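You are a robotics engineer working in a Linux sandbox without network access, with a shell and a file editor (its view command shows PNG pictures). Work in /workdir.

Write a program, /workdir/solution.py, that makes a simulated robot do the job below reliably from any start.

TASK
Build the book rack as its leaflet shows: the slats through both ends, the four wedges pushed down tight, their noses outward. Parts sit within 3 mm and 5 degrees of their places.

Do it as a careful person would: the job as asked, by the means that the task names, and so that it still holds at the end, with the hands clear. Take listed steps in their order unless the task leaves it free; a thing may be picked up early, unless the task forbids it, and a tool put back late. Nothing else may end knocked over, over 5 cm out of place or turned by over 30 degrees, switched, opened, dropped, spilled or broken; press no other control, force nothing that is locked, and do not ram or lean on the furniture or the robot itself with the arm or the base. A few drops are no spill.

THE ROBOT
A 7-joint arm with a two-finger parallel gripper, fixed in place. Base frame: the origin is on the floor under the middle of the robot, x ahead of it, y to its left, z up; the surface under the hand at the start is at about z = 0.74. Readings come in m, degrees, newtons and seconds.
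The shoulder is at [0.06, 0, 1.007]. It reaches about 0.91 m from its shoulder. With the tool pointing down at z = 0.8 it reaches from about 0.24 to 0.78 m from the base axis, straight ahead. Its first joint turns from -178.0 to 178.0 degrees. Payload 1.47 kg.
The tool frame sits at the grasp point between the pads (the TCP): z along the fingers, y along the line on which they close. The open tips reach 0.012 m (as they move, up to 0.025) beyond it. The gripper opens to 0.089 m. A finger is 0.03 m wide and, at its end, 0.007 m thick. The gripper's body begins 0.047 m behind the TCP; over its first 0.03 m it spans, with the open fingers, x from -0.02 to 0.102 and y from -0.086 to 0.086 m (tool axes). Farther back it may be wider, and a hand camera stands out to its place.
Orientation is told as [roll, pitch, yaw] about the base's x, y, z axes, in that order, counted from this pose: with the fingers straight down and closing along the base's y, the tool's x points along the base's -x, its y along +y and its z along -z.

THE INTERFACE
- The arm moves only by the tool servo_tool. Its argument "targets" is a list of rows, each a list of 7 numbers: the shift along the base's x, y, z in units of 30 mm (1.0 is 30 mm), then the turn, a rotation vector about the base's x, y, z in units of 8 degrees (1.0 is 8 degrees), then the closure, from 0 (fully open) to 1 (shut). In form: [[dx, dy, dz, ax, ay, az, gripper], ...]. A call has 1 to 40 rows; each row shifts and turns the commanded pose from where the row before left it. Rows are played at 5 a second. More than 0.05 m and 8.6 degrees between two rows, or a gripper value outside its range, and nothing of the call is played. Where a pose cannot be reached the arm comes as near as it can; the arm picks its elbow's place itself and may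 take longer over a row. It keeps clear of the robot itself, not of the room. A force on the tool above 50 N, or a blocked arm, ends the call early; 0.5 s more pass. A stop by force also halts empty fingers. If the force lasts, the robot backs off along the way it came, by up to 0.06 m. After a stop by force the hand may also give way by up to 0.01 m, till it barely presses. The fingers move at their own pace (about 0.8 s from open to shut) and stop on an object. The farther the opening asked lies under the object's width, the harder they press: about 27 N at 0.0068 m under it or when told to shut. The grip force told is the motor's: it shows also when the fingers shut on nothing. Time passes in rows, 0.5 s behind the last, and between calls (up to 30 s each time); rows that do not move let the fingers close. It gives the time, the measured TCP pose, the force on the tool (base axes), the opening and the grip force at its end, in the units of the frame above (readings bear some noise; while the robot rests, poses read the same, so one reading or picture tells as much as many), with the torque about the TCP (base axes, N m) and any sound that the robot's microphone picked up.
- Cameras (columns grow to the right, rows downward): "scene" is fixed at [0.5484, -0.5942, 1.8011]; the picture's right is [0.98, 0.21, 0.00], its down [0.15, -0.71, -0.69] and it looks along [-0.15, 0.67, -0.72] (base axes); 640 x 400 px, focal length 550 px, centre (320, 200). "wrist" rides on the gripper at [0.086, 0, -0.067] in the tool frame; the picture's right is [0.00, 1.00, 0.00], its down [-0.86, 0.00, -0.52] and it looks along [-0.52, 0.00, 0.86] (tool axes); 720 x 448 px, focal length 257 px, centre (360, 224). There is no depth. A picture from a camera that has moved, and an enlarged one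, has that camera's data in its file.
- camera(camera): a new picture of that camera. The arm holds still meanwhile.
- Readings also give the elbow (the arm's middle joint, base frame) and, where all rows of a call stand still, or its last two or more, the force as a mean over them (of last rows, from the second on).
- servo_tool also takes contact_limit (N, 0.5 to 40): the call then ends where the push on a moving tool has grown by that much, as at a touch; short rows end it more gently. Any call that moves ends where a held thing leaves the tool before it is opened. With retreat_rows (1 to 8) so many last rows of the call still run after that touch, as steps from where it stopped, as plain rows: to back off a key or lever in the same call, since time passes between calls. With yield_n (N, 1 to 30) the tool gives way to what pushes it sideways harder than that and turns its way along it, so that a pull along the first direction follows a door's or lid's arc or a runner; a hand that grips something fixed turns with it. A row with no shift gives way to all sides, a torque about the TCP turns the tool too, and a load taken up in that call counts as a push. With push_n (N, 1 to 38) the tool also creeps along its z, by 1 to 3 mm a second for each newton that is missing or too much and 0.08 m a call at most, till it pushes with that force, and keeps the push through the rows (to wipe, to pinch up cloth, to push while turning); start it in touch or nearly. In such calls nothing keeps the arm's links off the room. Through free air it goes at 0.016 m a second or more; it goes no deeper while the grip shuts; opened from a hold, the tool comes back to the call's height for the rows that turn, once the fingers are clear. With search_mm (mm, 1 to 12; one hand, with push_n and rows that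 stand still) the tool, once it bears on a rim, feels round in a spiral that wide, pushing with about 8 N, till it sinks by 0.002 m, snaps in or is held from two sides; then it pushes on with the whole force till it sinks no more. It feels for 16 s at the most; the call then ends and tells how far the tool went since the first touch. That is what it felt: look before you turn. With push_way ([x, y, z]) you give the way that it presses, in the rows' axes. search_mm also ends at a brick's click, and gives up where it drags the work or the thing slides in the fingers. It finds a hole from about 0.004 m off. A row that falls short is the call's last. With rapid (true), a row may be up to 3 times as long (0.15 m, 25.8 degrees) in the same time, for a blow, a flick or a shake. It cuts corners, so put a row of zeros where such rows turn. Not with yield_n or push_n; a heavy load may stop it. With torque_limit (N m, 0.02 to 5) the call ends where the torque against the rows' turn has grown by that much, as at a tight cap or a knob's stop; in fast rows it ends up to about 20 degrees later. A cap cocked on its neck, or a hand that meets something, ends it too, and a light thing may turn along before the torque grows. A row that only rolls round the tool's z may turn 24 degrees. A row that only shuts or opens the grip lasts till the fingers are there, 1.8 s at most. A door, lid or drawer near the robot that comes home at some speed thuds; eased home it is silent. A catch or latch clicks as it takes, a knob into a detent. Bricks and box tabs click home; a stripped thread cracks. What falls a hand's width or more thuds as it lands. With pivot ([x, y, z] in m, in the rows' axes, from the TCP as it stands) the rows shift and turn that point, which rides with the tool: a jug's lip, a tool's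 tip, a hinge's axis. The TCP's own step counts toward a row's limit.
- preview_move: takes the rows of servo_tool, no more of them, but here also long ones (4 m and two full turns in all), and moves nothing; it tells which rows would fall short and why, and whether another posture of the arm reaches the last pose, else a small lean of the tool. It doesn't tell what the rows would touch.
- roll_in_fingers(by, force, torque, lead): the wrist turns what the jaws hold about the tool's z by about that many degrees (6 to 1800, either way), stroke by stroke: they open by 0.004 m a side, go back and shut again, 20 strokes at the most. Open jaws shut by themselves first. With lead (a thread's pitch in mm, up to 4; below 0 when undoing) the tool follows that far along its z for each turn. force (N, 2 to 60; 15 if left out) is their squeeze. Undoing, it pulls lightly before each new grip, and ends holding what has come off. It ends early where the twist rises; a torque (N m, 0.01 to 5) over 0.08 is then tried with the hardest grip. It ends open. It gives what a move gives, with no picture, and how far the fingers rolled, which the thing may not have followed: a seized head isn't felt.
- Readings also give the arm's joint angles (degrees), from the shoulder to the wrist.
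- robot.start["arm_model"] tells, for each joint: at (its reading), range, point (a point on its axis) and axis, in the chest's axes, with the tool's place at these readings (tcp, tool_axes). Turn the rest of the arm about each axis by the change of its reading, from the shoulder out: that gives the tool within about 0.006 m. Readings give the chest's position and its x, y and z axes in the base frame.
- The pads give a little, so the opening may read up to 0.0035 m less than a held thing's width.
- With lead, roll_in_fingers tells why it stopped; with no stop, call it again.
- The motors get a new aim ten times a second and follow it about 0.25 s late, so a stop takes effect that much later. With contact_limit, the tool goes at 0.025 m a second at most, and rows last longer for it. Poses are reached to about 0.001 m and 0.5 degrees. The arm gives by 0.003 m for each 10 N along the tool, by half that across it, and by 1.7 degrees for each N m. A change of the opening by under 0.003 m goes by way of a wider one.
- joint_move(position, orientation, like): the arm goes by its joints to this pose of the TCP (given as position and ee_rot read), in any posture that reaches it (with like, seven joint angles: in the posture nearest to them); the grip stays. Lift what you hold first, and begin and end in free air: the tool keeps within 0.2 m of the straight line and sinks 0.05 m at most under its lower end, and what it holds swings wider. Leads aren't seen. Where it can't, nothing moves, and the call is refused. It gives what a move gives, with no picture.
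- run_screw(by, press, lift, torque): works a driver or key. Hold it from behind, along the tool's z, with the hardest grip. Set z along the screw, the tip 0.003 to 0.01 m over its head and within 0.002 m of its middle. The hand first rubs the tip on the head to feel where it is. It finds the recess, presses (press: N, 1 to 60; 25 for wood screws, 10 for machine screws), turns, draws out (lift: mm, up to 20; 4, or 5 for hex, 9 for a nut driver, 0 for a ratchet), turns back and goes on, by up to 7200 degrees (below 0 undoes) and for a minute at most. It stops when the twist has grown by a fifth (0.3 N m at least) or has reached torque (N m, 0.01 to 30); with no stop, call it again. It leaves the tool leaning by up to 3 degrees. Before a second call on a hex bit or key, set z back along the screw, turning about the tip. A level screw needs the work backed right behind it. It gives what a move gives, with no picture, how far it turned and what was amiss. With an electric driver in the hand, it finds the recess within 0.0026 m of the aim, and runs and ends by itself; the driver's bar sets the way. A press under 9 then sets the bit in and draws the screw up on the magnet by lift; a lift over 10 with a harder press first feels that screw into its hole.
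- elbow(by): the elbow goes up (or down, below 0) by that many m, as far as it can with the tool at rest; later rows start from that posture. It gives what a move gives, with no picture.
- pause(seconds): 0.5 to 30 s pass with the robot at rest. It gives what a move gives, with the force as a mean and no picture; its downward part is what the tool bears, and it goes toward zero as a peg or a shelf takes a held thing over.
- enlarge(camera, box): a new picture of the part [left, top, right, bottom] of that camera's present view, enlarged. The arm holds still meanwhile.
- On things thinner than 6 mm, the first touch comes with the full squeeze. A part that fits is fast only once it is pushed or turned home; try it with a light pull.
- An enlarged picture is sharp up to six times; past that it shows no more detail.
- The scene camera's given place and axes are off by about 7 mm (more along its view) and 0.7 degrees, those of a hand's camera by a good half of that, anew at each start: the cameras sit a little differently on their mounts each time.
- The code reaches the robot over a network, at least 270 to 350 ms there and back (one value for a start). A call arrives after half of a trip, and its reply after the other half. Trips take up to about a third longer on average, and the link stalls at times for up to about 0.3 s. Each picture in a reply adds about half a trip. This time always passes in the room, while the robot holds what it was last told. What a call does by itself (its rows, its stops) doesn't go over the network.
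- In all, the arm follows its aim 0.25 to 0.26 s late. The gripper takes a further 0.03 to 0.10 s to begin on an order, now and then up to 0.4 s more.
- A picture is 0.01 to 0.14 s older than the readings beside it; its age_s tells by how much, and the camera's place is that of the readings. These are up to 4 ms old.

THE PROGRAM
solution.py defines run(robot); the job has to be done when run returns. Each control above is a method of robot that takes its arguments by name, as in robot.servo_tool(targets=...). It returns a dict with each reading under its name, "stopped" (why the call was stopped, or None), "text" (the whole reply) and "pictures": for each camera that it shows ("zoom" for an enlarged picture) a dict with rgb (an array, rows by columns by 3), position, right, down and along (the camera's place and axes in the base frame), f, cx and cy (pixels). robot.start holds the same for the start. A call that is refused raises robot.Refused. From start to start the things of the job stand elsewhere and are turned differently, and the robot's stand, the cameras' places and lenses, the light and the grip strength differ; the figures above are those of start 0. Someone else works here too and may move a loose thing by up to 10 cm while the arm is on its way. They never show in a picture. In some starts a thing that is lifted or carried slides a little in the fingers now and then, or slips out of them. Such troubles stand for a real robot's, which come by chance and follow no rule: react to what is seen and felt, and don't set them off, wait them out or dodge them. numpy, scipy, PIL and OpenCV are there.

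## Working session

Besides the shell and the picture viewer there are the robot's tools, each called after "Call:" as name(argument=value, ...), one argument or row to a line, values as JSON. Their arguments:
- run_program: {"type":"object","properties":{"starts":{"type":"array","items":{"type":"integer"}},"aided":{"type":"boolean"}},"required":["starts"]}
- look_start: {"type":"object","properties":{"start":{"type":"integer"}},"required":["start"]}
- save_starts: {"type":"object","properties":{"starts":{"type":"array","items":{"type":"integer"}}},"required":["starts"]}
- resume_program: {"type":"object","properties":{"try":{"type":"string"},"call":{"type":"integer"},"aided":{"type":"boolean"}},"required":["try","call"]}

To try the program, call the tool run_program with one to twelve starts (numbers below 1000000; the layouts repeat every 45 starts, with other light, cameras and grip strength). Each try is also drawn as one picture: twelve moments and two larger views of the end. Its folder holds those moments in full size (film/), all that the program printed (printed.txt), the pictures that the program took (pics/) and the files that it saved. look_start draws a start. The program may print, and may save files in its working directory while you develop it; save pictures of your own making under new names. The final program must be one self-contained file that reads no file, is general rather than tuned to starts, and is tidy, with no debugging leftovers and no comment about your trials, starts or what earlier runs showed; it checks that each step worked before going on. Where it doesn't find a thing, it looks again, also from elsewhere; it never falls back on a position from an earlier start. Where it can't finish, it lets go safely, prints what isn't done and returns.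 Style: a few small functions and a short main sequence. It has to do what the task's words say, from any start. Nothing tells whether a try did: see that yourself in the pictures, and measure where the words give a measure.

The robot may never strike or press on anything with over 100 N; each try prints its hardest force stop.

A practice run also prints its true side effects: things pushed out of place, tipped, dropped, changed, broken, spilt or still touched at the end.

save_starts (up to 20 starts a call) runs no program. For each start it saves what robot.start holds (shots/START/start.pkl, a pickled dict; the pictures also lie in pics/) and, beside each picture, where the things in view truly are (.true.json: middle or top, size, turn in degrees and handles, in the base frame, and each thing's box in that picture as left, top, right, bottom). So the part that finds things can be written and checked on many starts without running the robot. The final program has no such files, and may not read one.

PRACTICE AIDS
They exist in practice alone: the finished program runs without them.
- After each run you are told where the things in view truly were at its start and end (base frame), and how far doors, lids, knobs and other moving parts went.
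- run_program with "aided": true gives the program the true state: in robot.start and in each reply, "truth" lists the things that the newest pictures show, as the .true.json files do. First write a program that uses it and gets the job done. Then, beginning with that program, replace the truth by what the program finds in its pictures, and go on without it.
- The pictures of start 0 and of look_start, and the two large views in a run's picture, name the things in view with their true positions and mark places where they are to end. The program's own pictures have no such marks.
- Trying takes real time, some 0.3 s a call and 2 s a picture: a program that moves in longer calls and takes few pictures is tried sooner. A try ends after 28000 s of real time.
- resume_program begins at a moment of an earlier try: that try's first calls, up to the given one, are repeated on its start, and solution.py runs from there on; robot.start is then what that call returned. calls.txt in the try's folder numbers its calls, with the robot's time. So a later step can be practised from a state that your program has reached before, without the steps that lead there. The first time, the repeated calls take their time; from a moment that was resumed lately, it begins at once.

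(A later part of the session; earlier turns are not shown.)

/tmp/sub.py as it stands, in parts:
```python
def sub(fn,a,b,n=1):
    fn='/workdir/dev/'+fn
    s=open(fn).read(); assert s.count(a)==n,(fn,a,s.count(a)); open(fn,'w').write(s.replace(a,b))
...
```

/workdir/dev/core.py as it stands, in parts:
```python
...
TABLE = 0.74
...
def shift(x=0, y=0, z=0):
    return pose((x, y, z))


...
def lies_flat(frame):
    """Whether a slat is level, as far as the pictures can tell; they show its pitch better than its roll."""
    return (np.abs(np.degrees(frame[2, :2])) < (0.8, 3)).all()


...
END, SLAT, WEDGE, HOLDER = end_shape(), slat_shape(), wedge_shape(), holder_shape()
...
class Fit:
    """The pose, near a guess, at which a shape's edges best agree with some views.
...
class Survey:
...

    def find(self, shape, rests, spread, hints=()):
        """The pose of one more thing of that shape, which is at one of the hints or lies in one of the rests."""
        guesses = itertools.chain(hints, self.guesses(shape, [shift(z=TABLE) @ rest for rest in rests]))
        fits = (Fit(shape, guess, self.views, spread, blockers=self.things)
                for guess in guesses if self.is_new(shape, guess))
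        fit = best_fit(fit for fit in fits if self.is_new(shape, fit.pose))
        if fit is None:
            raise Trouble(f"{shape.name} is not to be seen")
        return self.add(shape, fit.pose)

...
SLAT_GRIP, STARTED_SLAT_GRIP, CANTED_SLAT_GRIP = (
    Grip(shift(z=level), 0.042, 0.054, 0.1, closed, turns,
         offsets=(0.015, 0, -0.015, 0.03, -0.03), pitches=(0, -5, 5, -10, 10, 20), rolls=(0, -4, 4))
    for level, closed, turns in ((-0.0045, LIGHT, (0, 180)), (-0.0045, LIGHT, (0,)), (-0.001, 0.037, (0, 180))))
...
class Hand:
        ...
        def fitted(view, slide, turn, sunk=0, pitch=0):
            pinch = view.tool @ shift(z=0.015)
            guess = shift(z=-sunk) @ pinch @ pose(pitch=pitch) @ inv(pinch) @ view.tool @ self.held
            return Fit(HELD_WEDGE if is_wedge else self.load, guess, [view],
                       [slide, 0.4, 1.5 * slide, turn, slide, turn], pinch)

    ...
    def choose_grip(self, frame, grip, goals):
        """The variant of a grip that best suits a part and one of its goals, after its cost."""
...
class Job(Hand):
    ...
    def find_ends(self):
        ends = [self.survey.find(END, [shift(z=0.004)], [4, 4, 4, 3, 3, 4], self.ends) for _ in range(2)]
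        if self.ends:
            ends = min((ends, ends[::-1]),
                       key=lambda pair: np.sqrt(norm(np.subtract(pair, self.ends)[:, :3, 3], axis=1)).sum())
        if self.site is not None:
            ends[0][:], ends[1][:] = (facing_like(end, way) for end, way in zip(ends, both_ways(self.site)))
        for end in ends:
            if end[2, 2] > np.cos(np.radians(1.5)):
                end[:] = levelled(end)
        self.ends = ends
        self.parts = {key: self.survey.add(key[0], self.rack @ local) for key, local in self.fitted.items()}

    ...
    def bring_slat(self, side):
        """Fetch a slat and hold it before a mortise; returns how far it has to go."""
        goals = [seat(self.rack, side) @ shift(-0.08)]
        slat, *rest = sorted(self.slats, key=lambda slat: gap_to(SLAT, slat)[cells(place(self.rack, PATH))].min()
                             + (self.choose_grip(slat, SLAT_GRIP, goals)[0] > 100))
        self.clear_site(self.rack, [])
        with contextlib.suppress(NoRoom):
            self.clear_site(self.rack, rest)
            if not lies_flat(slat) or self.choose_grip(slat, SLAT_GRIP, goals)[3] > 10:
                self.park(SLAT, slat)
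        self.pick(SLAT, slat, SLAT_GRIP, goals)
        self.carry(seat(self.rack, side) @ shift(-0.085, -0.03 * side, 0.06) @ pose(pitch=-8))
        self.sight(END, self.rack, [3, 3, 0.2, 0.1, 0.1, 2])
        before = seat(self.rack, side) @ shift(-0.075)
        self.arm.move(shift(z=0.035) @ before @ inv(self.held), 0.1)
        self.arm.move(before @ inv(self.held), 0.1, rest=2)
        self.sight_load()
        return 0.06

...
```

```bash
cd /workdir/dev; cat p6_hand.py; cat p5_plan.py
```

```text
# ---------------------------------------------------------------- picking, carrying, putting down

class Grip:
    """A way to hold a part, with the variants from which the handiest is taken.

    base, in the part's frame, lies between the fingertips, with its x away from the camera.
    The fingers come down from the hover height at the given opening, and go to the closed one.
    """

    def __init__(self, base, width, opening, hover, closed=0.0, turns=(0,), offsets=(0,), pitches=(0,), rolls=(0,)):
        self.base, self.width, self.opening, self.hover, self.closed = base, width, opening, hover, closed
        self.offset, self.pitches = offsets[0], pitches
        self.variants = list(itertools.product(turns, offsets, pitches, rolls))

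    def tool(self, offset=0.0, pitch=0, roll=0):
        lift = 0.0155 * abs(np.sin(np.radians(pitch)))
        return self.base @ tool_pose((offset, 0, lift), 0, pitch, roll) @ shift(z=-fingertip(self.width))


NOSE_GRIP = 0.023       # from a wedge's back to the middle of the fingers, whose knuckles have to pass the end
END_GRIP = Grip(pose((0, 0, 0.058), yaw=90), 0.018, 0.05, 0.075,
                turns=(0, 180), pitches=(0, -8, 8, 16), rolls=(0, -4, 4))
LIGHT = 0.0403          # the opening that holds a slat just firmly enough to carry it
SLAT_GRIP, STARTED_SLAT_GRIP, CANTED_SLAT_GRIP = (
    Grip(shift(z=level), 0.042, 0.054, 0.1, closed, turns,
         offsets=(0.015, 0, -0.015, 0.03, -0.03), pitches=(0, -5, 5, -10, 10, 20), rolls=(0, -4, 4))
    for level, closed, turns in ((-0.0045, LIGHT, (0, 180)), (-0.0045, LIGHT, (0,)), (-0.001, 0.037, (0, 180))))
WEDGE_GRIP = Grip(pose((NOSE_GRIP, 0, -0.0268), yaw=180), 0.012, 0.04, 0.06)
LEANING_GRIPS = [Grip(pose((0.0123, 0, -0.0268), yaw=yaw), width, width + 0.02, 0.06, pitches=[pitch])
                 for yaw, width in zip((0, 90, 180, 270), (0.012, 0.0247) * 2) for pitch in (20, 30)]


def heading(wedge):
    """Where the head of a wedge that lies points to."""
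    return yaw_of(wedge @ pose(pitch=-90))


def fallen_grip(wedge, pitch, yaw=0, along=0.018, height=MM):
    """A grip on a wedge that lies: so far from its middle towards its head, with the hand so turned and leaning."""
    axes = pose(place(wedge, WEDGE.middle), yaw=heading(wedge)) @ pose((along, 0, 0), yaw=yaw)
    x, y, z = place(inv(axes) @ wedge, WEDGE.points).T
    base = axes @ shift(-0.011 * np.sign(pitch), (y.min() + y.max()) / 2, z[np.abs(x) < 0.008].min() + height)
    return Grip(inv(wedge) @ base, np.ptp(y), np.ptp(y) + 0.012, 0.06, pitches=[pitch])


class Hand:
    """The arm among the things of the latest survey, with the part that it holds."""

    def __init__(self, robot):
        self.arm, self.survey = Arm(robot), None
        self.load = self.grip = None
        self.held = None        # the load's pose in the tool frame
        self.frame = None       # where the load was picked up; corrected in place when it is put down
        self.engaged = False    # whether the load is in the rack, so that it can't be put back

    @property
    def carried(self):
        return self.arm.tool @ self.held

    def others(self, frame):
        """The things that may hide the one at that pose."""
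        things = [thing for thing in self.survey.things if thing[1] is not frame]
        return things + [(self.load, self.carried)] if self.load else things

    def sight(self, shape, frame, *spreads, view=None, about=None, least=0.38):
        """Correct a thing's pose, in place, from a close view; later spreads serve where the first fits badly."""
        view = view or self.arm.close_view(place(frame, shape.cloud))
        fit = best_fit((Fit(shape, frame.copy(), [view], spread, about, self.others(frame)) for spread in spreads),
                       least, enough=0.5)
        if fit is None:
            raise NotFound(f"{shape.name} is not where it was")
        frame[:] = fit.pose

    def load_view(self, sunk):
        """A close view of the load that also holds it where it has slid down so far."""
        corners = place(self.carried, self.load.corners)
        return self.arm.close_view(np.r_[corners, corners - (0, 0, sunk)])

    def sight_load(self):
        """See how the load sits in the fingers, in which it may have slid and turned; returns the first view."""
        is_wedge = self.load is WEDGE
        close = self.load_view(0.015 * is_wedge)

        def fitted(view, slide, turn, sunk=0, pitch=0):
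            pinch = view.tool @ shift(z=0.015)
            guess = shift(z=-sunk) @ pinch @ pose(pitch=pitch) @ inv(pinch) @ view.tool @ self.held
            return Fit(HELD_WEDGE if is_wedge else self.load, guess, [view],
                       [slide, 0.4, 1.5 * slide, turn, slide, turn], pinch)

        def fits():
            near = (fitted(close, slide, 0.4, 0, pitch) for slide, pitch in ((1, 0), (3, 0), (8, 0), (3, 6), (3, -6)))
            yield best_fit(near, least=-1, enough=1 if is_wedge else 0.5)
            wider = self.load_view(0.035)
            yield from (fitted(wider, 4, turn, sunk) for turn in (0.4, 4) for sunk in (0, 0.008, 0.016, 0.024))

        fit = best_fit(fits(), least=0.38, enough=0.5)
        if fit is None:
            raise NotFound(f"{self.load.name} is not in the fingers as it was")
        self.held = inv(fit.lines[0].view.tool) @ fit.pose
        return close

    def travel(self, goal, rest=2):
        """Go round or over everything to that tool pose, or to as near above it as is clear."""
        if self.arm.twisted and not self.load:
            self.arm.swing(drawn_in(tool_pose((*goal[:2, 3], LOOKOUT), yaw_of(goal @ DOWN))))
        body, heights = hand_solid(self.arm.reading["width"]).outline(0.025), self.survey.heights()
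        if self.load:
            body = np.r_[body, place(self.held, self.load.outline(0.012))]
            heights = grown(heights, 0.014) + (0.024 if self.load is END else 0.016)
            hazard = np.clip(0.07 - distance_to(~self.survey.table), 0, None)
        else:
            heights, hazard = grown(heights, 0.02).clip(END_TOP + 0.01) + 0.02, 0 * heights
        path = route(self.arm.aim, goal, body, heights, hazard)
        if path[0, 2] > self.arm.aim[2, 3] + MM:
            self.arm.rise(path[0, 2] - self.arm.aim[2, 3])
        self.arm.follow(path, 0.16 if self.load else 0.22, rest)

    def inspect(self, target, distance, turn, down, pitch=0):
        """Bring the camera to look at a point; turn tells how far it is from facing the robot."""
        self.travel(drawn_in(self.arm.facing(target, distance, bearing(target) + 180 + turn, down, pitch)))

    def carry(self, frame):
        self.travel(frame @ inv(self.held))
        self.sight_load()

    def tightness(self, opening, frame=None):
        """A function that tells what it costs to bring the hand, so far open, to a tool pose at that thing."""
        hand, heights = hand_solid(opening).outline(0.012), self.survey.heights([frame])
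        for shape, other in self.survey.things:
            if other is frame:
                heights += 0.004 * (heights > place(frame, shape.middle)[2] - TABLE - 0.002)
        margins = [(grown(heights, by), weight) for by, weight in ((0, 200), (0.01, 3), (0.02, 1))]
        return lambda tool: strain(tool) + sum(weight * (clearance(plan, place(tool, hand)) < -0.002)
                                               for plan, weight in margins)

    def choose_grip(self, frame, grip, goals):
        """The variant of a grip that best suits a part and one of its goals, after its cost."""
        cost, options = self.tightness(grip.opening, frame), []
        for turn, offset, pitch, roll in grip.variants:
            at_goal = min((strain(goal @ grip.tool(offset, pitch)) for goal in goals), default=0)
            options.append((cost(frame @ pose(yaw=turn) @ grip.tool(offset, pitch, roll)) + at_goal
                            + abs(offset - grip.offset) / 0.015 + 2 * (abs(offset) > 0.02)
                            + abs(pitch) / 6 + abs(roll) / 2, turn, offset, pitch, roll))
        return min(options)

    def free(self, slat):
        """Where a slat leaves the fingers no room, draw it aside, pressing on it with the shut fingertips."""
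        if self.choose_grip(slat, SLAT_GRIP, [])[0] < 100:
            return
        heights, options = self.survey.heights([slat]), []
        to_press, to_grip = (self.tightness(opening, slat) for opening in (0, SLAT_GRIP.opening))
        tool = min((way @ tool_pose((0, 0, SLAT_HALF + fingertip(0)), 0) for way in both_ways(slat)), key=to_press)
        for length, angle in itertools.product((0.02, 0.035, 0.05), range(0, 360, 30)):
            step = np.r_[arc((0, 0), length, [yaw_of(slat) + angle])[0], 0]
            swept = place(slat, SLAT.cloud) + step * np.array([0.5, 1])[:, None, None]
            bumps = (clearance(heights, swept) < -0.003).any() or self.survey.table[cells(swept)].mean() < 0.9
            room = min(to_grip(pose(step) @ way @ SLAT_GRIP.tool()) for way in both_ways(slat))
            options.append((200 * bumps + room + to_press(pose(step) @ tool) + 30 * length, tuple(step)))
        cost, step = min(options)
        if cost + to_press(tool) > 100:
            raise NoRoom("the hand cannot get at a slat")
        self.arm.set_opening(0)
        self.travel(shift(z=0.006) @ tool)
        self.arm.move(shift(z=0.006) @ tool, 0.1)
        if not self.arm.rise(-0.014, 0.02, contact_limit=3):
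            raise NotFound("a slat is not where it was")
        self.arm.move(pose(step) @ self.arm.aim, 0.03, push_n=6)
        self.arm.rise(0.05)
        slat[:3, 3] += step

    def reach_for(self, shape, frame, grip, local):
        """Correct a part's pose from above, then bring the open hand to that pose in the part's frame."""
        arm = self.arm
        arm.set_opening(grip.opening)
        hover = shift(z=grip.hover) @ frame @ local
        self.travel(hover, rest=0)
        arm.move(hover, rest=2)
        if shape is not WEDGE:
            self.sight(shape, frame, [2, 2, 1.5, 1.5, 1.5, 2.5])
        elif is_upright(frame):
            self.sight(WEDGE_HEAD, frame, [2, 2, 0.5, 0.5, 0.3, 2.5], [2, 3, 3, 4, 2, 2.5])
        if shape is SLAT and lies_flat(frame):
            frame[:] = levelled(frame)
        tool = frame @ local
        arm.move(shift(z=grip.hover - 0.03) @ tool, 0.1)
        if arm.move(tool, 0.05, contact_limit=6) and arm.tool[2, 3] > tool[2, 3] + 0.003:
            raise Trouble(f"the fingers met something on their way to {shape.name}")
        arm.settle(tool)

    def pick(self, shape, frame, grip, goals=()):
        """Grip a part in the way that best suits those goals."""
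        arm = self.arm
        if grip is SLAT_GRIP and is_canted(frame):
            grip = CANTED_SLAT_GRIP
        elif grip is SLAT_GRIP:
            self.free(frame)
        cost, turn, offset, pitch, roll = self.choose_grip(frame, grip, goals)
        if cost > 100:
            raise NoRoom(f"the hand cannot get at {shape.name}")
        frame[:] = frame @ pose(yaw=turn)
        self.reach_for(shape, frame, grip, grip.tool(offset, pitch, roll))
        arm.set_opening(grip.closed)
        for wider in np.array([0.4, 0.8, 0]) * MM:
            if grip.closed == LIGHT and not 2.3 < arm.reading["gripper_force"] < 6.5:
                arm.set_opening(LIGHT + wider)
        if not 0.5 * grip.width < arm.reading["width"] < grip.width + 0.004 or not arm.gripping:
            raise Trouble(f"the fingers missed {shape.name}")
        self.survey.remove(frame)
        self.load, self.grip, self.held, self.frame = shape, grip, inv(grip.tool(offset, pitch)), frame
        self.engaged = False
        if shape is WEDGE and is_upright(frame):
            self.draw_wedge()

    def draw_wedge(self):
        """Lift the gripped wedge out of its hole, and feel that the holder does not come along."""
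        self.arm.rise(0.034, 0.06, rest=3)
        if self.arm.reading["mean force"][2] < -1.3:
            self.arm.rise(-0.034, 0.03, contact_limit=8)
            self.release(self.grip.hover)
            raise Trouble("the wedge sticks in the holder")

    def turn_for(self, goal):
        """Count the load, which is alike both ways, as held the way that suits the wrist at the goal."""
        def cost(held):
            tool = goal @ inv(held)
            return strain(tool) + 0.002 * abs(coordinates(tool)[3] - coordinates(self.arm.aim)[3])

        self.held = min(both_ways(self.held), key=cost)

    def lower(self, frame):
        """Bring the load down until it bears, about at that pose."""
        self.arm.go(shift(z=0.005) @ frame @ inv(self.held))
        self.arm.rise(-0.009, 0.02, contact_limit=3)

    def leave(self, opening):
        """Open the fingers so far; returns where the load was left."""
        self.frame[:] = self.carried
        self.survey.add(self.load, self.frame)
        self.load = None
        self.arm.set_opening(opening)
        return self.frame

    def release(self, rise):
        frame = self.leave(self.grip.width + 0.012)
        self.arm.rise(rise)
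        return frame

    def put(self, goal):
        if self.load is WEDGE:
            self.travel(goal @ inv(self.held))
        else:
            self.turn_for(goal)
            self.carry(goal)
        self.lower(goal)
        return self.release(self.grip.hover)

    def feed(self, over):
        """Lower the wedge into the hole under that pose, feeling along the rim if need be; tells whether it went in."""
        arm, tip = self.arm, place(self.held, WEDGE_TIP)

        def off():
            return place(inv(over) @ arm.tool, tip) - WEDGE_TIP

        arm.settle(over @ inv(self.held), (0.8, 0.3, 1.2), tip)
        for reach in np.array([1.5, 1.5, 2.5, 2.5, 0]) * MM:
            arm.rise(-0.014 - off()[2], 0.02, contact_limit=3)
            _, aside, height = off()
            if height < -0.009:
                return True
            if reach:
                across = -(aside + np.copysign(reach, aside)) * over[:3, 1]
                arm.move(pose(across) @ arm.aim, 0.003, push_n=2, push_way=[0, 0, -1])
        arm.move(over @ inv(self.held), 0.04, rest=1)
        return False

    def stow(self, goal):
        """Stand the wedge in a hole of the holder."""
        over = goal @ shift(z=0.033)
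        self.carry(over)
        self.arm.move(over @ inv(self.held), 0.06)
        for aside in np.array([(0, 0), (2, 0), (-2, 0), (0, 3), (0, -3)]) * MM:
            if self.feed(over @ shift(*aside)):
                self.arm.rise((goal - self.carried)[2, 3] + 0.01, 0.02, contact_limit=3)
                return self.release(0.04)
        raise Trouble("the wedge does not go into the holder")

    def let_go(self, trouble):
        """Put the load back, or else down where it is, and draw the open hand up."""
        if self.load and not self.engaged and not isinstance(trouble, (Slip, NotFound) if self.load is END else Slip):
            try:
                (self.stow if self.load is WEDGE and is_upright(self.frame) else self.put)(self.frame.copy())
            except Trouble as further:
                trouble = further
        if self.load and not self.engaged and not isinstance(trouble, Slip):
            with contextlib.suppress(Trouble):
                self.arm.rise(TABLE - place(self.carried, self.load.corners)[:, 2].min(), contact_limit=3)
        self.load, width = None, self.arm.reading["width"]
        with contextlib.suppress(Trouble):
            self.arm.set_opening(width + 0.014 * (width < 0.05 or self.arm.gripping))
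        with contextlib.suppress(Trouble):
            self.arm.rise(0.08)


# ---------------------------------------------------------------- where things go

def patch(x, y):
    """A lattice of points over a rectangle."""
    xs, ys = (np.linspace(low, high, int((high - low) / 0.025) + 2) for low, high in (x, y))
    return np.array([(u, v, 0) for u in xs for v in ys])


# In the rack's frame, which is the first end's with x along the slats:
FLOOR = patch((-0.05, 0.284), (-0.066, 0.066))      # what the parts stand on
PATH = patch((-0.05, 0.322), (-0.066, 0.066))       # what the parts pass over
ROOM = patch((-0.165, 0.35), (-0.105, 0.105))       # what the hand passes over
STATIONS = [(x, y, heading) for x, heading in ((-0.035, 0), (0.09, 180), (0.213, 180)) for y in (-MORTISE_Y, MORTISE_Y)]
ZONE = {END: ROOM, SLAT: PATH, WEDGE: FLOOR}
SPARE = 0.006
ELBOW_ROOM = 0.12       # from the first end to the middle of a part that is yet to be picked up


def crowding(gap, wanted):
    """What a gap costs: nothing when it is as wide as wanted, and much when it is too narrow."""
    return np.clip(1 - gap / wanted, 0, 1) ** 2 + 1000 * np.clip(SPARE - gap, 0, None) / SPARE


def strain(tool):
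    """What it costs to hold the tool so: nothing while that is well within the arm's reach and the wrist's range."""
    slack = 176 - np.abs(wrist_turn(tool)) - 100 * (1 + tool[..., 2, 2])
    return (crowding(reach_left(tool) - 0.005, 0.015) + crowding(slack * MM, 0.03)
            + crowding(radius(wrist_of(tool)) - 0.25, 0.05) + crowding(0.1 * wrist_bend(tool) - 0.01, 0.03))


def cheapest(allowed, cost):
    """Of the poses on the allowed cells, turned anyhow, the one that costs least; and that cost."""
    coarse, options = PLAN[::2, ::2][allowed[::2, ::2]], []
    costs = np.array([cost(coarse, pose(yaw=yaw)) for yaw in range(0, 360, 6)])
    for turn in np.argsort(costs.min(1))[:8]:
        spots = PLAN[allowed & (norm(PLAN - coarse[costs[turn].argmin()], axis=-1) < 0.02)]
        for yaw in 6 * turn + np.arange(-3, 3):
            fine = cost(spots, pose(yaw=yaw))
            options.append((pose(spots[fine.argmin()] + (0, 0, TABLE), yaw=yaw), fine.min()))
    return min(options, key=lambda option: option[1])


def gap_to(shape, frame):
    return distance_to(relief([(shape, frame)]) > 0)


def in_the_way(shape, frame, rack):
    gap = gap_to(shape, frame)[cells(place(rack, ZONE[shape]))].min()
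    return gap < SPARE or norm((frame - rack)[:2, 3]) < ELBOW_ROOM


def behind(heights, frame):
    """The part of the plan to which the straight way from that pose leads over something high."""
    high = grown(heights, 0.02) > 0.013
    return np.any([high[cells(PLAN + share * (frame[:3, 3] - PLAN))] for share in np.linspace(0, 1, 40)], axis=0)


def choose_site(survey, ends, slats):
    """Where to stand the first end, so that there is room to build and little has to be put aside."""
    fixed = survey.heights(ends + slats)
    needs = [(distance_to(fixed > 0), FLOOR, 0.03), (distance_to(fixed > 0.013), PATH, 0.02),
             (distance_to(fixed > 0.08), ROOM, 0.03), (distance_to(~survey.table), FLOOR, 0.07)]
    to_ends, to_slats = ([gap_to(shape, frame) for frame in frames] for shape, frames in ((END, ends), (SLAT, slats)))
    barred = np.any([behind(fixed, end) for end in ends], axis=0)

    def cost(spots, turn):
        def gap(plan, zone):
            return stamped(plan, spots, place(turn, zone)).min(1)

        total = sum(crowding(gap(plan, zone), wanted) for plan, zone, wanted in needs)
        total += np.min([2 * crowding(gap(plan, ROOM), 0.03).clip(max=1) for plan in to_ends], axis=0)
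        for plan, slat in zip(to_slats, slats):
            total += 2 * crowding(gap(plan, PATH), 0.03).clip(max=1)
            total += np.clip((ELBOW_ROOM + 0.05 - norm((spots - slat[:3, 3])[:, :2], axis=1)) / 0.05, 0, 1)
        for x, y, heading in STATIONS:
            points = spots + place(turn, (x, y, 0))
            slack = np.abs(wrap(yaw_of(turn) + heading - bearing(points)))
            total += crowding((slack - 6) * MM, 0.03) + crowding(0.71 - radius(points), 0.07)
        last = spots + place(turn, (0.288, 0, 0))
        return total + crowding(0.742 - radius(last), 0.05) + 10 * (barred[cells(spots)] | barred[cells(last)])

    site, cost = cheapest(survey.table & (radius(PLAN) < 0.72), cost)
    if cost > 100:
        raise NoRoom("there is no room to build")
    return site


def choose_parking(survey, shape, frame, rest, tools, site=None):
    """A level place off the site where a part, lying in that rest, can be held with each of those tool poses."""
    heights = survey.heights([frame])
    taken = (grown(heights, CELL) - heights > 0.003) | (heights > 0.014) | ~survey.table
    allowed = survey.table & (np.abs(radius(PLAN) - 0.55) < 0.17)
    if site is not None:
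        taken |= grown(spanned(np.c_[cells(place(site, ZONE[shape]))]), 0.008) > 0
        allowed &= norm((PLAN - site[:3, 3])[..., :2], axis=-1) > ELBOW_ROOM + 0.01
    level = distance_to(taken)
    corners, hand = place(rest, shape.corners), hand_solid(0.06).outline(0.03)
    footprint = patch(*np.transpose([corners.min(0), corners.max(0)])[:2])
    around, barred = grown(heights + 0.008 * (heights > 0.014), 0.02), behind(heights, frame) & (shape is END)

    def cost(spots, turn):
        total = crowding(stamped(level, spots, place(turn, footprint)).min(1), 0.025)
        for tool in turn @ rest @ np.array(tools):
            body, poses = place(tool, hand), np.tile(shift(z=TABLE) @ tool, (len(spots), 1, 1))
            poses[:, :3, 3] += spots
            room = (body[:, 2] + heights[cells(spots)][:, None] - stamped(around, spots, body)).min(1)
            total += 1000 * (room < -0.002) + 2 * strain(poses)
        return total + norm((spots - frame[:3, 3])[:, :2], axis=1) + 3 * barred[cells(spots)]

    spot, cost = cheapest(allowed, cost)
    if cost > 100:
        raise NoRoom(f"there is no room to put {shape.name} down")
    return shift(z=heights[cells(spot[:3, 3])]) @ spot @ rest


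def clearance(heights, points):
    """How far the lowest of some points is above what stands under it."""
    return (points[..., 2] - TABLE - heights[cells(points)]).min(-1)


def route(start, goal, body, heights, hazard):
    """The way from above one tool pose to another on which a body clears the heights, yet stays low.

    A hand that leans much is upright while it turns.
    """
    a, b = coordinates(start), coordinates(goal)
    share, power = np.linspace(0, 1, 41)[:, None], max(1, np.abs(np.r_[a[4:], b[4:]]).max() / 8)
    bulge, ways = share * (1 - share), []
    for haste in (-1, 0, 1):
        line = a + (share + haste * bulge * np.repeat([0, 1], 3)) * (b - a)
        if power > 1.5:
            line[:, 4:] = a[4:] * (1 - share) ** power + b[4:] * share ** power
        tools = np.array([tool_pose(c[:3], *c[3:]) for c in line])
        turned = body @ tools[:, :3, :3].transpose(0, 2, 1)
        for bend in itertools.product([0, -0.04, 0.04, -0.09, 0.09, -0.16, 0.16], repeat=2):
            path = line + 4 * bulge * np.r_[bend, 0, 0, 0, 0]
            path[:, 2] -= clearance(heights, turned + path[:, None, :3]).clip(max=0)
            steps = np.diff(path, axis=0)
            run = np.cumsum(np.r_[0, norm(steps[:, :2], axis=1) + 2 * MM * norm(steps[:, 3:], axis=1)])
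            path[:, 2] = (path[:, 2] - np.abs(run - run[:, None])).max(1)
            spots = tools[:, :3, 3] = path[:, :3]
            awkward = (np.clip(np.abs(radius(spots) - 0.49) - 0.2, 0, None) + hazard[cells(spots)]
                       + 0.01 * np.clip(np.abs(bearing(spots) - 180 - path[:, 3]) - 168, 0, None)
                       + np.clip(0.25 - wrist_bend(tools), 0, None))
            ways.append((spots[:, 2].mean() + 0.3 * spots[:, 2].max() + 0.1 * run[-1] + 10 * awkward.mean(), path))
    return min(ways, key=lambda way: way[0])[1]
```

```bash
cd /workdir/dev; python3 - <<'EOF'
from sub import *
sub('p4_survey.py','''    def find(self, shape, rests, spread, hints=()):
        """The pose of one more thing of that shape, which is at one of the hints or lies in one of the rests."""
        guesses = itertools.chain(hints, self.guesses(shape, [shift(z=TABLE) @ rest for rest in rests]))
        fits = (Fit(shape, guess, self.views, spread, blockers=self.things)
''','''    def find(self, shape, rests, spread, hints=(), blockers=()):
        """The pose of one more thing of that shape, which is at one of the hints or lies in one of the rests."""
        guesses = itertools.chain(hints, self.guesses(shape, [shift(z=TABLE) @ rest for rest in rests]))
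        fits = (Fit(shape, guess, self.views, spread, blockers=[*self.things, *blockers])
''')
sub('p7_job.py','''        ends = [self.survey.find(END, [shift(z=0.004)], [4, 4, 4, 3, 3, 4], self.ends) for _ in range(2)]
''','''        parts = [(key[0], self.rack @ local) for key, local in self.fitted.items()]
        ends = [self.survey.find(END, [shift(z=0.004)], [4, 4, 4, 3, 3, 4], self.ends, parts) for _ in range(2)]
''')
sub('p7_job.py','''            if not lies_flat(slat) or self.choose_grip(slat, SLAT_GRIP, goals)[3] > 10:
''','''            _, _, offset, pitch, _ = self.choose_grip(slat, SLAT_GRIP, goals)
            if not lies_flat(slat) or abs(offset) > 0.02 or pitch > 10:
''')
EOF
python3 build.py; python3 /tmp/unused.py core.py; awk 'length>120' core.py; diff core.py /tmp/core_063.py; cat stub.py; grep -n "def find\|\.find" hooks.py; cat /tmp/reg.py
```

```text
unused: []
196 [(33, 'guesses'), (28, 'choose_site'), (26, 'route'), (26, 'choose_parking'), (24, 'free'), (23, 'pick'), (22, 'sight_load'), (22, 'fit_slat'), (22, '__init__'), (21, 'push_slat'), (20, 'look_around'), (20, 'fit_second_end')]
837c837
<     def find(self, shape, rests, spread, hints=(), blockers=()):
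---
>     def find(self, shape, rests, spread, hints=()):
840c840
<         fits = (Fit(shape, guess, self.views, spread, blockers=[*self.things, *blockers])
---
>         fits = (Fit(shape, guess, self.views, spread, blockers=self.things)
1448,1449c1448
<         parts = [(key[0], self.rack @ local) for key, local in self.fitted.items()]
<         ends = [self.survey.find(END, [shift(z=0.004)], [4, 4, 4, 3, 3, 4], self.ends, parts) for _ in range(2)]
---
>         ends = [self.survey.find(END, [shift(z=0.004)], [4, 4, 4, 3, 3, 4], self.ends) for _ in range(2)]
1637,1638c1636
<             _, _, offset, pitch, _ = self.choose_grip(slat, SLAT_GRIP, goals)
<             if not lies_flat(slat) or abs(offset) > 0.02 or pitch > 10:
---
>             if not lies_flat(slat) or self.choose_grip(slat, SLAT_GRIP, goals)[3] > 10:
import sys
sys.path.insert(0,'/workdir/dev')
import hooks
def run(robot): hooks.go(robot)
import sys; sys.path.insert(0,'/tmp')
from t8 import *
from multiprocessing import Pool
def cases(run):
    L=open(f'/workdir/runs/{run}/log.txt').read().split('\n'); out=[]
    sv=sorted(int(re.findall(r'(\d+)\.pkl',f)[0]) for f in glob.glob(f'/workdir/runs/{run}/survey*.pkl'))
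    for i,l in enumerate(L):
        m=re.match(r'\s*> look_around (\d+) c(\d+)',l)
        if m and int(m[2])>0:
            for k in range(i+1,i+6):
                if L[k].startswith('   ends'):
                    e,s=L[k].split('slats'); P=lambda t:[np.array(x.split(),float) for x in re.findall(r'\[([^\]]*)\]',t)]
                    out.append((run,min(n for n in sv if n>int(m[2])),int(m[2]),int(m[1]),P(e),P(s),int(s.split()[-1]))); break
    return out
def f(c):
    run,n,st,att,E,S,W=c
    s=pickle.load(open(f'/workdir/runs/{run}/state{st}.pkl','rb'))
    j=Job.__new__(Job); j.arm=A(); j.load=None; j.site,j.ends,j.holes=s['site'],s['ends'],s['holes']; j.fitted={(SLAT if k[0] else WEDGE,*k[1:]):v for k,v in s['fitted'].items()}
    try: j.survey=Survey(load(run,n)); j.find_ends(); j.find_wedges(); j.find_slats(att>0)
    except Trouble as e: return f'{run} {n} {e}'
    d=lambda A,B:max([min(norm(a[:3,3]*1e3-b[:3]) for b in B) for a in A] or [0])
    if max(d(j.ends,E),d(j.slats,S))>2 or len(j.wedges)!=W: return f'{run} {n} att{att} ends {d(j.ends,E):.0f} slats {[ (x[:3,3]*1e3).round(0).tolist() for x in j.slats]} was {[x[:3].tolist() for x in S]} w {len(j.wedges)}/{W}'
if __name__=='__main__':
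    cs=[c for r in sys.argv[1:] for d in sorted(glob.glob('/workdir/runs/'+r)) for c in cases(d.split('/')[-1])]
    print(len(cs))
    for r in Pool(2).imap(f,cs):
        if r: print(r,flush=True)
```

```bash
cd /workdir/dev; cat p1_shapes.py p2_vision.py
```

```text
"""Build the wedged book rack in the leaflet's order: end, slats, wedges, end, wedges.

Parts are found by fitting their known shapes to the edges in wrist pictures.
Lengths are in metres, angles in degrees, poses are 4 x 4 matrices in the base frame.
"""
import contextlib
import itertools

import cv2
import numpy as np
from scipy import ndimage
from scipy.optimize import least_squares
from scipy.spatial import ConvexHull
from scipy.spatial.transform import Rotation

TABLE = 0.74
MM = 0.001


# ---------------------------------------------------------------- poses

def pose(xyz=(0, 0, 0), roll=0, pitch=0, yaw=0):
    frame = np.eye(4)
    frame[:3, :3] = Rotation.from_euler("xyz", [roll, pitch, yaw], degrees=True).as_matrix()
    frame[:3, 3] = xyz
    return frame


def shift(x=0, y=0, z=0):
    return pose((x, y, z))


def twist(six):
    """The small motion given by a shift and a rotation vector."""
    frame = pose(six[:3])
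    frame[:3, :3] = Rotation.from_rotvec(six[3:], degrees=True).as_matrix()
    return frame


def untwist(frame):
    return np.r_[frame[:3, 3], Rotation.from_matrix(frame[:3, :3]).as_rotvec(degrees=True)]


def place(frame, points):
    return np.asarray(points) @ frame[:3, :3].T + frame[:3, 3]


def yaw_of(frame):
    return np.degrees(np.arctan2(frame[..., 1, 0], frame[..., 0, 0]))


def levelled(frame):
    return pose(frame[:3, 3], yaw=yaw_of(frame))


def lies_flat(frame):
    """Whether a slat is level, as far as the pictures can tell; they show its pitch better than its roll."""
    return (np.abs(np.degrees(frame[2, :2])) < (0.8, 3)).all()


def is_canted(frame):
    """Whether a slat has one long edge up on something."""
    return abs(frame[2, 1]) > np.sin(np.radians(9))


def is_upright(frame):
    return frame[2, 2] > 0.95


def both_ways(frame):
    return [frame, frame @ pose(yaw=180)]


def facing_like(frame, other):
    """Of a pose and its half turn, the one that points most like the other."""
    return max(both_ways(frame), key=lambda turned: turned[:3, 0] @ other[:3, 0])


def wrap(angle):
    return (angle + 180) % 360 - 180


def unit(vectors):
    return vectors / (np.linalg.norm(vectors, axis=-1, keepdims=True) + 1e-12)


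inv = np.linalg.inv
norm = np.linalg.norm


# ---------------------------------------------------------------- shapes

SHARP, SMOOTH, OPENING, INLAY = range(4)


class Solid:
    """A union of convex pieces, each given by its corners."""

    def __init__(self, pieces):
        self.hulls = [ConvexHull(piece) for piece in pieces]
        self.planes = [np.unique(hull.equations.round(7), axis=0) for hull in self.hulls]
        self.corners = np.concatenate(pieces)

    def gap(self, points):
        """About how far each point is from the solid; negative inside."""
        return np.min([(points @ p[:, :3].T + p[:, 3]).max(1) for p in self.planes], axis=0)

    def hides(self, eye, points):
        hidden = np.zeros(len(points), bool)
        for p in self.planes:
            rate = (points - eye) @ p[:, :3].T
            cross = -(p[:, :3] @ eye + p[:, 3]) / np.where(rate == 0, 1e-12, rate)
            enter = np.where(rate < 0, cross, 0).max(1)
            hidden |= enter < np.where(rate >= 0, cross, 1).min(1).clip(max=1)
        return hidden

    def outline(self, step):
        """Corners, and points on the faces about that far apart."""
        grid, skin = self.grid(step, step / 2), [self.corners[::1 + len(self.corners) // 100]]
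        for p in self.planes:
            near = grid[np.abs((grid @ p[:, :3].T + p[:, 3]).max(1)) < step / 2]
            for _ in range(3):
                gaps = near @ p[:, :3].T + p[:, 3]
                near -= gaps.max(1)[:, None] * p[gaps.argmax(1), :3]
            skin.append(near)
        return np.concatenate(skin)

    def grid(self, step, margin=0.0):
        low, high = self.corners.min(0) - margin, self.corners.max(0) + margin
        axes = [np.linspace(a + MM, b - MM, int((b - a) / step) + 2) for a, b in zip(low, high)]
        return np.stack(np.meshgrid(*axes), -1).reshape(-1, 3)


class Shape(Solid):
    """A solid with its colours and with points along its edges and markings."""

    def __init__(self, name, pieces, colours, spacing, marks=(), lowest=-1.0, pinched=1.0):
        """Nothing shows below the level `lowest`; above the level `pinched` only edges along y do."""
        super().__init__(pieces)
        self.name, self.colours = name, colours
        rows = np.concatenate([edge_points(*edge, spacing) for edge in self.hull_edges()])
        points, along, first, second, _ = rows[:, :15].reshape(-1, 5, 3).transpose(1, 0, 2)
        bare = [self.gap(points + 3e-4 * a - 1e-4 * unit(b - a * (a * b).sum(1)[:, None])) > 1e-4
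                for a, b in ((first, second), (second, first))]
        shown = (points[:, 2] > lowest) & ((points[:, 2] < pinched) | (np.abs(along[:, 1]) > 0.9))
        rows = np.concatenate([rows[bare[0] & bare[1] & shown]]
                              + [edge_points(*edge, spacing) for mark in marks for edge in mark])
        self.kind = rows[:, 15]
        self.points, self.along, self.first, self.second, self.inward = (
            rows[:, :15].reshape(-1, 5, 3).transpose(1, 0, 2))
        grid = self.grid(0.003)
        self.cloud = grid[(self.gap(grid) < 0) & (grid[:, 2] > lowest)]
        self.middle = self.cloud.mean(0)

    def hull_edges(self):
        for hull in self.hulls:
            normals = hull.equations[:, :3]
            for i, neighbours in enumerate(hull.neighbors):
                for k, j in enumerate(neighbours):
                    bend = normals[i] @ normals[j]
                    if i < j and bend < 0.9999:
                        a, b = hull.points[np.delete(hull.simplices[i], k)]
                        yield (a, b, normals[i], normals[j], -normals[i] - normals[j],
                               SHARP if bend < 0.7 else SMOOTH)


def edge_points(a, b, first, second, inward, kind, spacing):
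    count = max(1, round(norm(b - a) / spacing))
    points = a + np.outer((np.arange(count) + 0.5) / count, b - a)
    return np.c_[points, np.tile(np.r_[unit(b - a), first, second, unit(inward), kind], (count, 1))]


def mark(outline, axis, level, kind):
    """The edges of a convex outline drawn on the face at that level of that axis."""
    corners = np.insert(outline[ConvexHull(outline).vertices], axis, level, axis=1)
    normal = np.eye(3)[axis] * np.sign(level)
    return [(a, b, normal, normal, corners.mean(0) - (a + b) / 2, kind)
            for a, b in zip(corners, np.roll(corners, 1, axis=0))]


def prism(outline, axis, low, high):
    return np.concatenate([np.insert(np.asarray(outline, float), axis, level, axis=1) for level in (low, high)])


def rectangle(a, b):
    return np.array([[u, v] for u in a for v in b], float)


def block(half_x, half_y, low, high):
    return prism(rectangle((-half_x, half_x), (-half_y, half_y)), 2, low, high)


def arc(centre, radius, angles):
    angles = np.radians(angles)
    return np.asarray(centre) + radius * np.c_[np.cos(angles), np.sin(angles)]


END_HALF = 9 * MM           # half the thickness of an end
END_TOP = 124 * MM
MORTISE_Y, MORTISE_Z = 33 * MM, 45 * MM
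SHOULDER, SLAT_TIP, SLAT_HALF = 80 * MM, 135 * MM, 6 * MM
HOLE_OUTER = 112.3 * MM     # the wall of a slat's hole on which the wedge bears
WEDGE_LENGTH = 64 * MM
WEDGE_TIP = (5 * MM, 0, -WEDGE_LENGTH)
HOLDER_HOLES = np.array([-82.5, -27.5, 27.5, 82.5]) * MM

WALNUT, CREAM, GREY, GREEN = [(0.47, 0.06)], [(0.28, 0.1)], [(0.15, -0.145)], [(0.0, 0.0)]
ORANGE, OAK = [(0.6, 0.26), (0.75, 0.36), (0.9, 0.46)], [(0.44, 0.37)]


def end_shape():
    """Origin on the table under the middle; x through the plate, z up."""
    hub, oval = np.array([0, 60]), np.array([1.04, 1])
    outlines = [rectangle((-67.4, 67.4), (8, 60)), arc((0, 0), 61, np.arange(-10, 191, 20)) * oval + hub]
    outlines += [arc(arc((0, 0), 50.1, [a])[0] * oval + hub, 15, a + np.arange(-60, 61, 20)) for a in range(0, 181, 20)]
    pieces = [prism(outline * MM, 0, -END_HALF, END_HALF) for outline in outlines]
    foot = np.array([(-44.8, 0.4), (44.8, 0.4), (44.8, 6.7), (12, 16.3), (-12, 16.3), (-44.8, 6.7)]) * MM
    pieces += [prism(foot, 1, side * 47.3 * MM, side * 64.7 * MM) for side in (-1, 1)]
    marks = []
    for face in (-1, 1):
        for a in range(20, 161, 20):
            petal = np.r_[arc(arc(hub, 11.2, [a])[0], 1.1, [a - 97, a + 97]),
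                          arc(arc(hub, 50, [a])[0], 6.1, a + np.linspace(-97, 97, 7))]
            marks.append(mark(petal * MM, 0, face * (END_HALF + 0.15 * MM), INLAY))
        for side in (-1, 1):
            mortise = rectangle((-15.2, 15.2), (-6.05, 6.05)) * MM + (side * MORTISE_Y, MORTISE_Z)
            marks.append(mark(mortise, 0, face * END_HALF, OPENING))
    return Shape("an end", pieces, WALNUT, 4 * MM, marks)


def slat_shape():
    """Origin in the middle; x along the slat, z through its thickness."""
    pieces = [block(SHOULDER, 0.021, -SLAT_HALF, SLAT_HALF)]
    marks = []
    for side in (-1, 1):
        pieces.append(np.r_[prism(rectangle((-15, 15), (-6, 6)) * MM, 0, side * 0.07, side * 0.125),
                            prism(rectangle((-10.3, 10.3), (-2, 2)) * MM, 0, side * 0.13, side * SLAT_TIP)])
        hole = rectangle((side * 0.096, side * HOLE_OUTER), (-6.5 * MM, 6.5 * MM))
        marks += [mark(hole, 2, face * SLAT_HALF, OPENING) for face in (-1, 1)]
    return Shape("a slat", pieces, ORANGE, 3 * MM, marks)


def wedge_shape(**hidden):
    """Origin at the top of the flat back; x towards the nose, z up."""
    shank = np.array([(0, 0), (16.3, 0), (16.3, -17), (10.7, -62), (9.4, -63.8), (1.2, -63.8), (0, -62)]) * MM
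    nose = arc((16.3, -8.4), 8.4, np.linspace(-90, 90, 10)) * MM
    pieces = [prism(outline, 1, -6 * MM, 6 * MM) for outline in (shank, nose)]
    return Shape("a wedge", pieces, CREAM, 1.5 * MM, **hidden)


def holder_shape():
    """The bar in whose holes the wedges wait. Origin on its top; y along it."""
    marks = [mark(rectangle((-7, 7), (-6.5, 6.5)) * MM + (0, y), 2, 1e-6, OPENING) for y in HOLDER_HOLES]
    return Shape("the wedges' holder", [block(0.0192, 0.1068, -0.03, 0)], OAK, 4 * MM, marks)


def fingertip(opening):
    """How far the fingers reach beyond the TCP."""
    return 0.025 - 2.75 * (opening - 0.02) ** 2


def hand_solid(opening, camera=True):
    """Fingers, links, body and camera, in the tool frame."""
    tip, face = fingertip(opening), opening / 2
    pieces = [prism(rectangle((-0.021, 0.104 if camera else 0.025), (-0.045, 0.045)), 2, -0.047, -0.1),
              np.r_[block(0.04, 0.05, -0.075, -0.1), block(0.075, 0.06, -0.22, -0.3)]]
    finger = np.array([(0, 0), (7.5, 0), (12, -18), (12, -50), (0, -50)]) * MM + (face, tip)
    knuckle = np.array([(3, -41), (14, -41), (43, -75)]) * MM + (face, tip)
    links = np.r_[knuckle, [(face + 0.043, -0.08), (0.005, -0.08)]]
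    for side in (-1, 1):
        pieces += [prism(finger * (side, 1), 0, -0.0155, 0.0155), prism(links * (side, 1), 0, -0.019, 0.019)]
    return Solid(pieces)


END, SLAT, WEDGE, HOLDER = end_shape(), slat_shape(), wedge_shape(), holder_shape()
WEDGE_HEAD, HELD_WEDGE = wedge_shape(lowest=-0.031), wedge_shape(pinched=-0.04)
SLAT_BOARD = Shape("the slats' board", [block(0.09, 0.15, 0, 0.009)], GREY, 6 * MM)
RAILS = Shape("the rails", [block(0.075, 0.005, 0.009, 0.021) + (0, y, 0) for y in (-0.06, 0.06)], OAK, 6 * MM)
WEDGE_BOARD = Shape("the wedges' board", [block(0.1, 0.14, -0.039, -0.03) + (-0.062, 0.0175, 0)], GREY, 6 * MM)


# ---------------------------------------------------------------- vision

GLARE = np.log(240)


def log_colour(rgb):
    return np.log(rgb.astype(np.float32) + 6)


def chroma(colour):
    return np.stack([colour[..., 0] - colour[..., 1], colour[..., 1] - colour[..., 2]], -1)


def table_tint(rgb):
    """The chroma of the green table top; all colours are told relative to it."""
    tints = chroma(log_colour(cv2.blur(rgb, (5, 5)))).reshape(-1, 2)
    return np.median(tints[(tints[:, 0] < -0.1) & (tints[:, 1] > 0)], axis=0)


def camera_pose(picture):
    frame = pose(picture["position"])
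    frame[:3, :3] = Rotation.from_matrix(np.c_[picture["right"], picture["down"], picture["along"]]).as_matrix()
    return frame


class Lens:
    """What is learnt about a camera: the error of its told pose, and its colour cast."""

    def __init__(self, tint=(0, 0)):
        self.error, self.tint, self.calibrated = np.eye(4), tint, False


class View:
    """A picture, with the (solid, pose) pairs that are known to stand in the way."""

    def __init__(self, picture, lens, tool=None, blockers=()):
        self.lens, self.tool, self.blockers = lens, tool, list(blockers)
        self.told = camera_pose(picture)
        self.rgb, self.f = picture["rgb"], picture["f"]
        self.centre = np.array([picture["cx"], picture["cy"]]) - 0.5

    @property
    def camera(self):
        return self.told @ self.lens.error

    def project(self, points):
        local = place(inv(self.camera), points)
        return self.f * local[..., :2] / local[..., 2:].clip(0.01) + self.centre

    def colours_at(self, points):
        columns, rows = self.project(points).round().astype(int).T
        return self.rgb[rows.clip(0, len(self.rgb) - 1), columns.clip(0, self.rgb.shape[1] - 1)]

    def shows(self, points, things=()):
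        pixels = self.project(points)
        shown = ((pixels > 4) & (pixels < np.array(self.rgb.shape[1::-1]) - 4)).all(1)
        for solid, frame in [*self.blockers, *things]:
            shown &= ~solid.hides(place(inv(frame), self.camera[:3, 3]), place(inv(frame), points))
        return shown

    def mask(self, things, level):
        """An image that is 1 where a piece of those (solid, pose) pairs shows that rises above the level."""
        image = np.zeros(self.rgb.shape[:2], np.uint8)
        for corners in (place(frame, hull.points) for solid, frame in things for hull in solid.hulls):
            if corners[:, 2].max() > level:
                cv2.fillConvexPoly(image, cv2.convexHull(np.int32(self.project(corners).round())), 1)
        return np.float32(cv2.dilate(image, np.ones((5, 5))))

    def sample(self, image, points):
        """What an image of this view holds at an array of points; 0 outside it."""
        return cv2.remap(image, np.float32(self.project(points)), None, cv2.INTER_LINEAR)

    def likeness(self, colour, colours):
        """From 0 to 1: how well each colour agrees with one of those. In strong light cream shows as white."""
        tint = chroma(colour) - self.lens.tint
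        like = np.max([np.exp(-((tint - c) ** 2).sum(-1) / (2 * 0.11 ** 2)) for c in colours], axis=0)
        return np.maximum(like, colour.mean(-1) > GLARE) if colours is CREAM else like


class Profiles:
    """The edge strength along short lines across each edge point of a shape that a view shows."""
    HALF = 12

    def __init__(self, shape, frame, view, reach, blockers):
        eye = place(inv(frame), view.camera[:3, 3])
        sight = unit(eye - shape.points)
        facing = np.array([(sight * normal).sum(1) for normal in (shape.first, shape.second)])
        rim = (facing.max(0) > 0) & (facing.min(0) <= 0.02)
        inner = (facing.min(0) > 0.15) & (shape.kind != SMOOTH)
        chosen = np.flatnonzero((rim & (shape.kind <= SMOOTH)) | inner)
        chosen = chosen[~shape.hides(eye, shape.points[chosen] + 0.6 * MM * sight[chosen])]
        chosen = chosen[view.shows(place(frame, shape.points[chosen]))]
        for solid, other in blockers:
            local = inv(other) @ frame
            chosen = chosen[~solid.hides(place(local, eye), place(local, shape.points[chosen] + MM * sight[chosen]))]
        self.view, self.points = view, shape.points[chosen]
        self.pixels = view.project(place(frame, self.points))
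        along, inward = (view.project(place(frame, self.points + 1e-4 * way[chosen])) - self.pixels
                         for way in (shape.along, shape.inward))
        self.normal = unit(along)[:, ::-1] * (1, -1)
        self.normal *= np.where((self.normal * inward).sum(1) > 0, -1, 1)[:, None]
        self.scale = view.f / max(place(inv(view.camera) @ frame, shape.middle)[2], 0.07)
        self.step = max(0.6, reach * self.scale / self.HALF)
        self.rim, self.kind = rim[chosen], shape.kind[chosen]
        self.strength = self.measure(shape) if len(chosen) else np.zeros((0, 2 * self.HALF + 1))

    def measure(self, shape):
        image = cv2.GaussianBlur(self.view.rgb.astype(np.float32), (0, 0), 0.6 * self.step)
        out = self.normal[:, None] * (np.arange(-self.HALF - 2, self.HALF + 3) * self.step)[:, None]
        side = self.normal[:, None, ::-1] * (1, -1) * max(1.5, self.step)
        colour = np.mean([cv2.remap(image, np.float32(self.pixels[:, None] + out + k * side), None,
                                    cv2.INTER_LINEAR, borderMode=cv2.BORDER_REPLICATE) for k in (-1, 0, 1)], axis=0)
        logs = log_colour(colour)
        change = (colour[:, 3:-1] - colour[:, 1:-3]) / (6 + (colour[:, 4:] + colour[:, :-4]) / 2)
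        light = change.mean(-1)
        strength = np.hypot(light, 2 * norm(change - light[..., None], axis=-1))
        like = self.view.likeness(logs, shape.colours)
        inside, outside = like[:, :-4], like[:, 4:]
        weight = np.where(self.rim[:, None], 0.1 + np.sqrt(inside) * (1 - 0.8 * outside),
                          0.1 + 0.6 * np.sqrt(np.maximum(inside, outside)))
        strength *= np.where(self.kind[:, None] == INLAY, light < 0, weight)
        return strength / (strength + 0.1)

    def offsets(self, frame):
        """Where the points lie on their lines, in steps, with the shape at that pose."""
        return ((self.view.project(place(frame, self.points)) - self.pixels) * self.normal).sum(1) / self.step

    def peaks(self, near, width):
        """The strongest edge near those offsets, and how strong it is."""
        s = self.strength
        steps = np.arange(1 - self.HALF, self.HALF)
        summit = (s[:, 1:-1] >= s[:, :-2]) & (s[:, 1:-1] >= s[:, 2:])
        value = s[:, 1:-1] * summit * np.exp(-0.5 * ((steps - near[:, None]) / width) ** 2)
        rows, best = np.arange(len(s)), value.argmax(1)
        a, b, c = (1 / (1 - s[rows, best + k]) for k in range(3))
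        return steps[best] + np.clip((a - c) / (2 * (a - 2 * b + c) - 1e-9), -0.5, 0.5), value[rows, best]


class Fit:
    """The pose, near a guess, at which a shape's edges best agree with some views.

    spread tells how far the guess may be off: in mm along, and in degrees about, the axes of `about`.
    score is the mean strength of the edges where the shape then has them.
    """

    def __init__(self, shape, guess, views, spread, about=None, blockers=()):
        self.shape, self.guess = shape, guess
        self.about = guess if about is None else about
        self.spread = np.array(spread) * [MM, MM, MM, 1, 1, 1]
        self.off, self.score, self.lines = np.zeros(6), 0.0, []
        size = norm(place(inv(self.about) @ guess, shape.cloud[::7]), axis=1).mean()
        reach = 2.5 * max(self.spread[:3].max(), np.radians(self.spread[3:].max()) * size)
        share, random = 1.0, np.random.default_rng(0)
        for _ in range(6):
            self.lines = [Profiles(shape, self.pose, view, reach * share, blockers) for view in views]
            self.lines = [line for line in self.lines if len(line.points) >= 8]
            if not self.lines:
                return
            self.improve(share, random)
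            share = max(share / 2.2, 0.8 * MM / reach)
        self.edges = [line.peaks(line.offsets(self.pose), 1.2 + 0.25 * MM * line.scale / line.step)
                      for line in self.lines]
        self.score = np.concatenate([value for _, value in self.edges]).mean()

    @property
    def pose(self):
        return self.posed(self.off)

    def posed(self, off):
        return self.about @ twist(off * self.spread) @ inv(self.about) @ self.guess

    def improve(self, share, random):
        """A random search over the profiles, then weighted least squares on the nearest edges."""
        slope = np.concatenate([np.array([line.offsets(self.posed(self.off + 0.01 * axis)) * 100
                                          for axis in np.eye(6)]).T for line in self.lines])
        strength = np.pad(np.concatenate([line.strength for line in self.lines]), ((0, 0), (1, 1)))
        rows, step = np.arange(len(slope))[:, None], np.zeros(6)
        for scatter in share * np.array([1.0, 0.6, 0.35, 0.2]):
            samples = np.r_[[step], step + scatter * random.standard_normal((500, 6))]
            columns = np.rint(slope @ samples.T + Profiles.HALF + 1).astype(int).clip(0, 2 * Profiles.HALF + 2)
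            step = samples[np.argmax(strength[rows, columns].mean(0) - 0.002 * ((self.off + samples) ** 2).sum(1))]
        splits = np.cumsum([len(line.points) for line in self.lines])[:-1]
        for width in (2.0, 1.5, 1.5):
            near = slope @ step
            found, value = np.concatenate([line.peaks(part, width) for line, part
                                           in zip(self.lines, np.split(near, splits))], axis=1)
            weighted = slope.T * 0.3 * value ** 2 / (1 + (found - near) ** 2)
            step = np.linalg.solve(weighted @ slope + np.eye(6), weighted @ found - self.off)
        self.off = self.off + step


def best_fit(fits, least=0.33, enough=0.45):
    """The first of some fits that is good enough, else the one that is clearly best and will do, else None."""
    best = None
    for fit in fits:
        if fit.score > (best.score + 0.02 if best else least):
            best = fit
        if fit.score > enough:
            break
    return best


def calibrate(lens, fits):
    """Find the camera's error from single-view fits of one thing that was seen from several sides."""
    def residuals(x):
        lens.error = twist(x[:6] * scale)
        parts = [x[:6] / [5, 5, 8, 0.5, 0.5, 0.5], x[6:] / 20]
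        for fit in fits:
            line, (found, value) = fit.lines[0], fit.edges[0]
            misses = (line.offsets(first @ twist(x[6:] * scale)) - found) * line.step / line.scale
            parts.append(misses / (0.3 * MM) * value * 4 / norm(value))
        return np.concatenate(parts)

    scale, first = np.array([MM, MM, MM, 1, 1, 1]), fits[0].pose
    x = least_squares(residuals, np.r_[untwist(lens.error) / scale, np.zeros(6)], loss="soft_l1", f_scale=0.5).x
    lens.error = twist(x[:6] * scale)
    return first @ twist(x[6:] * scale)
```

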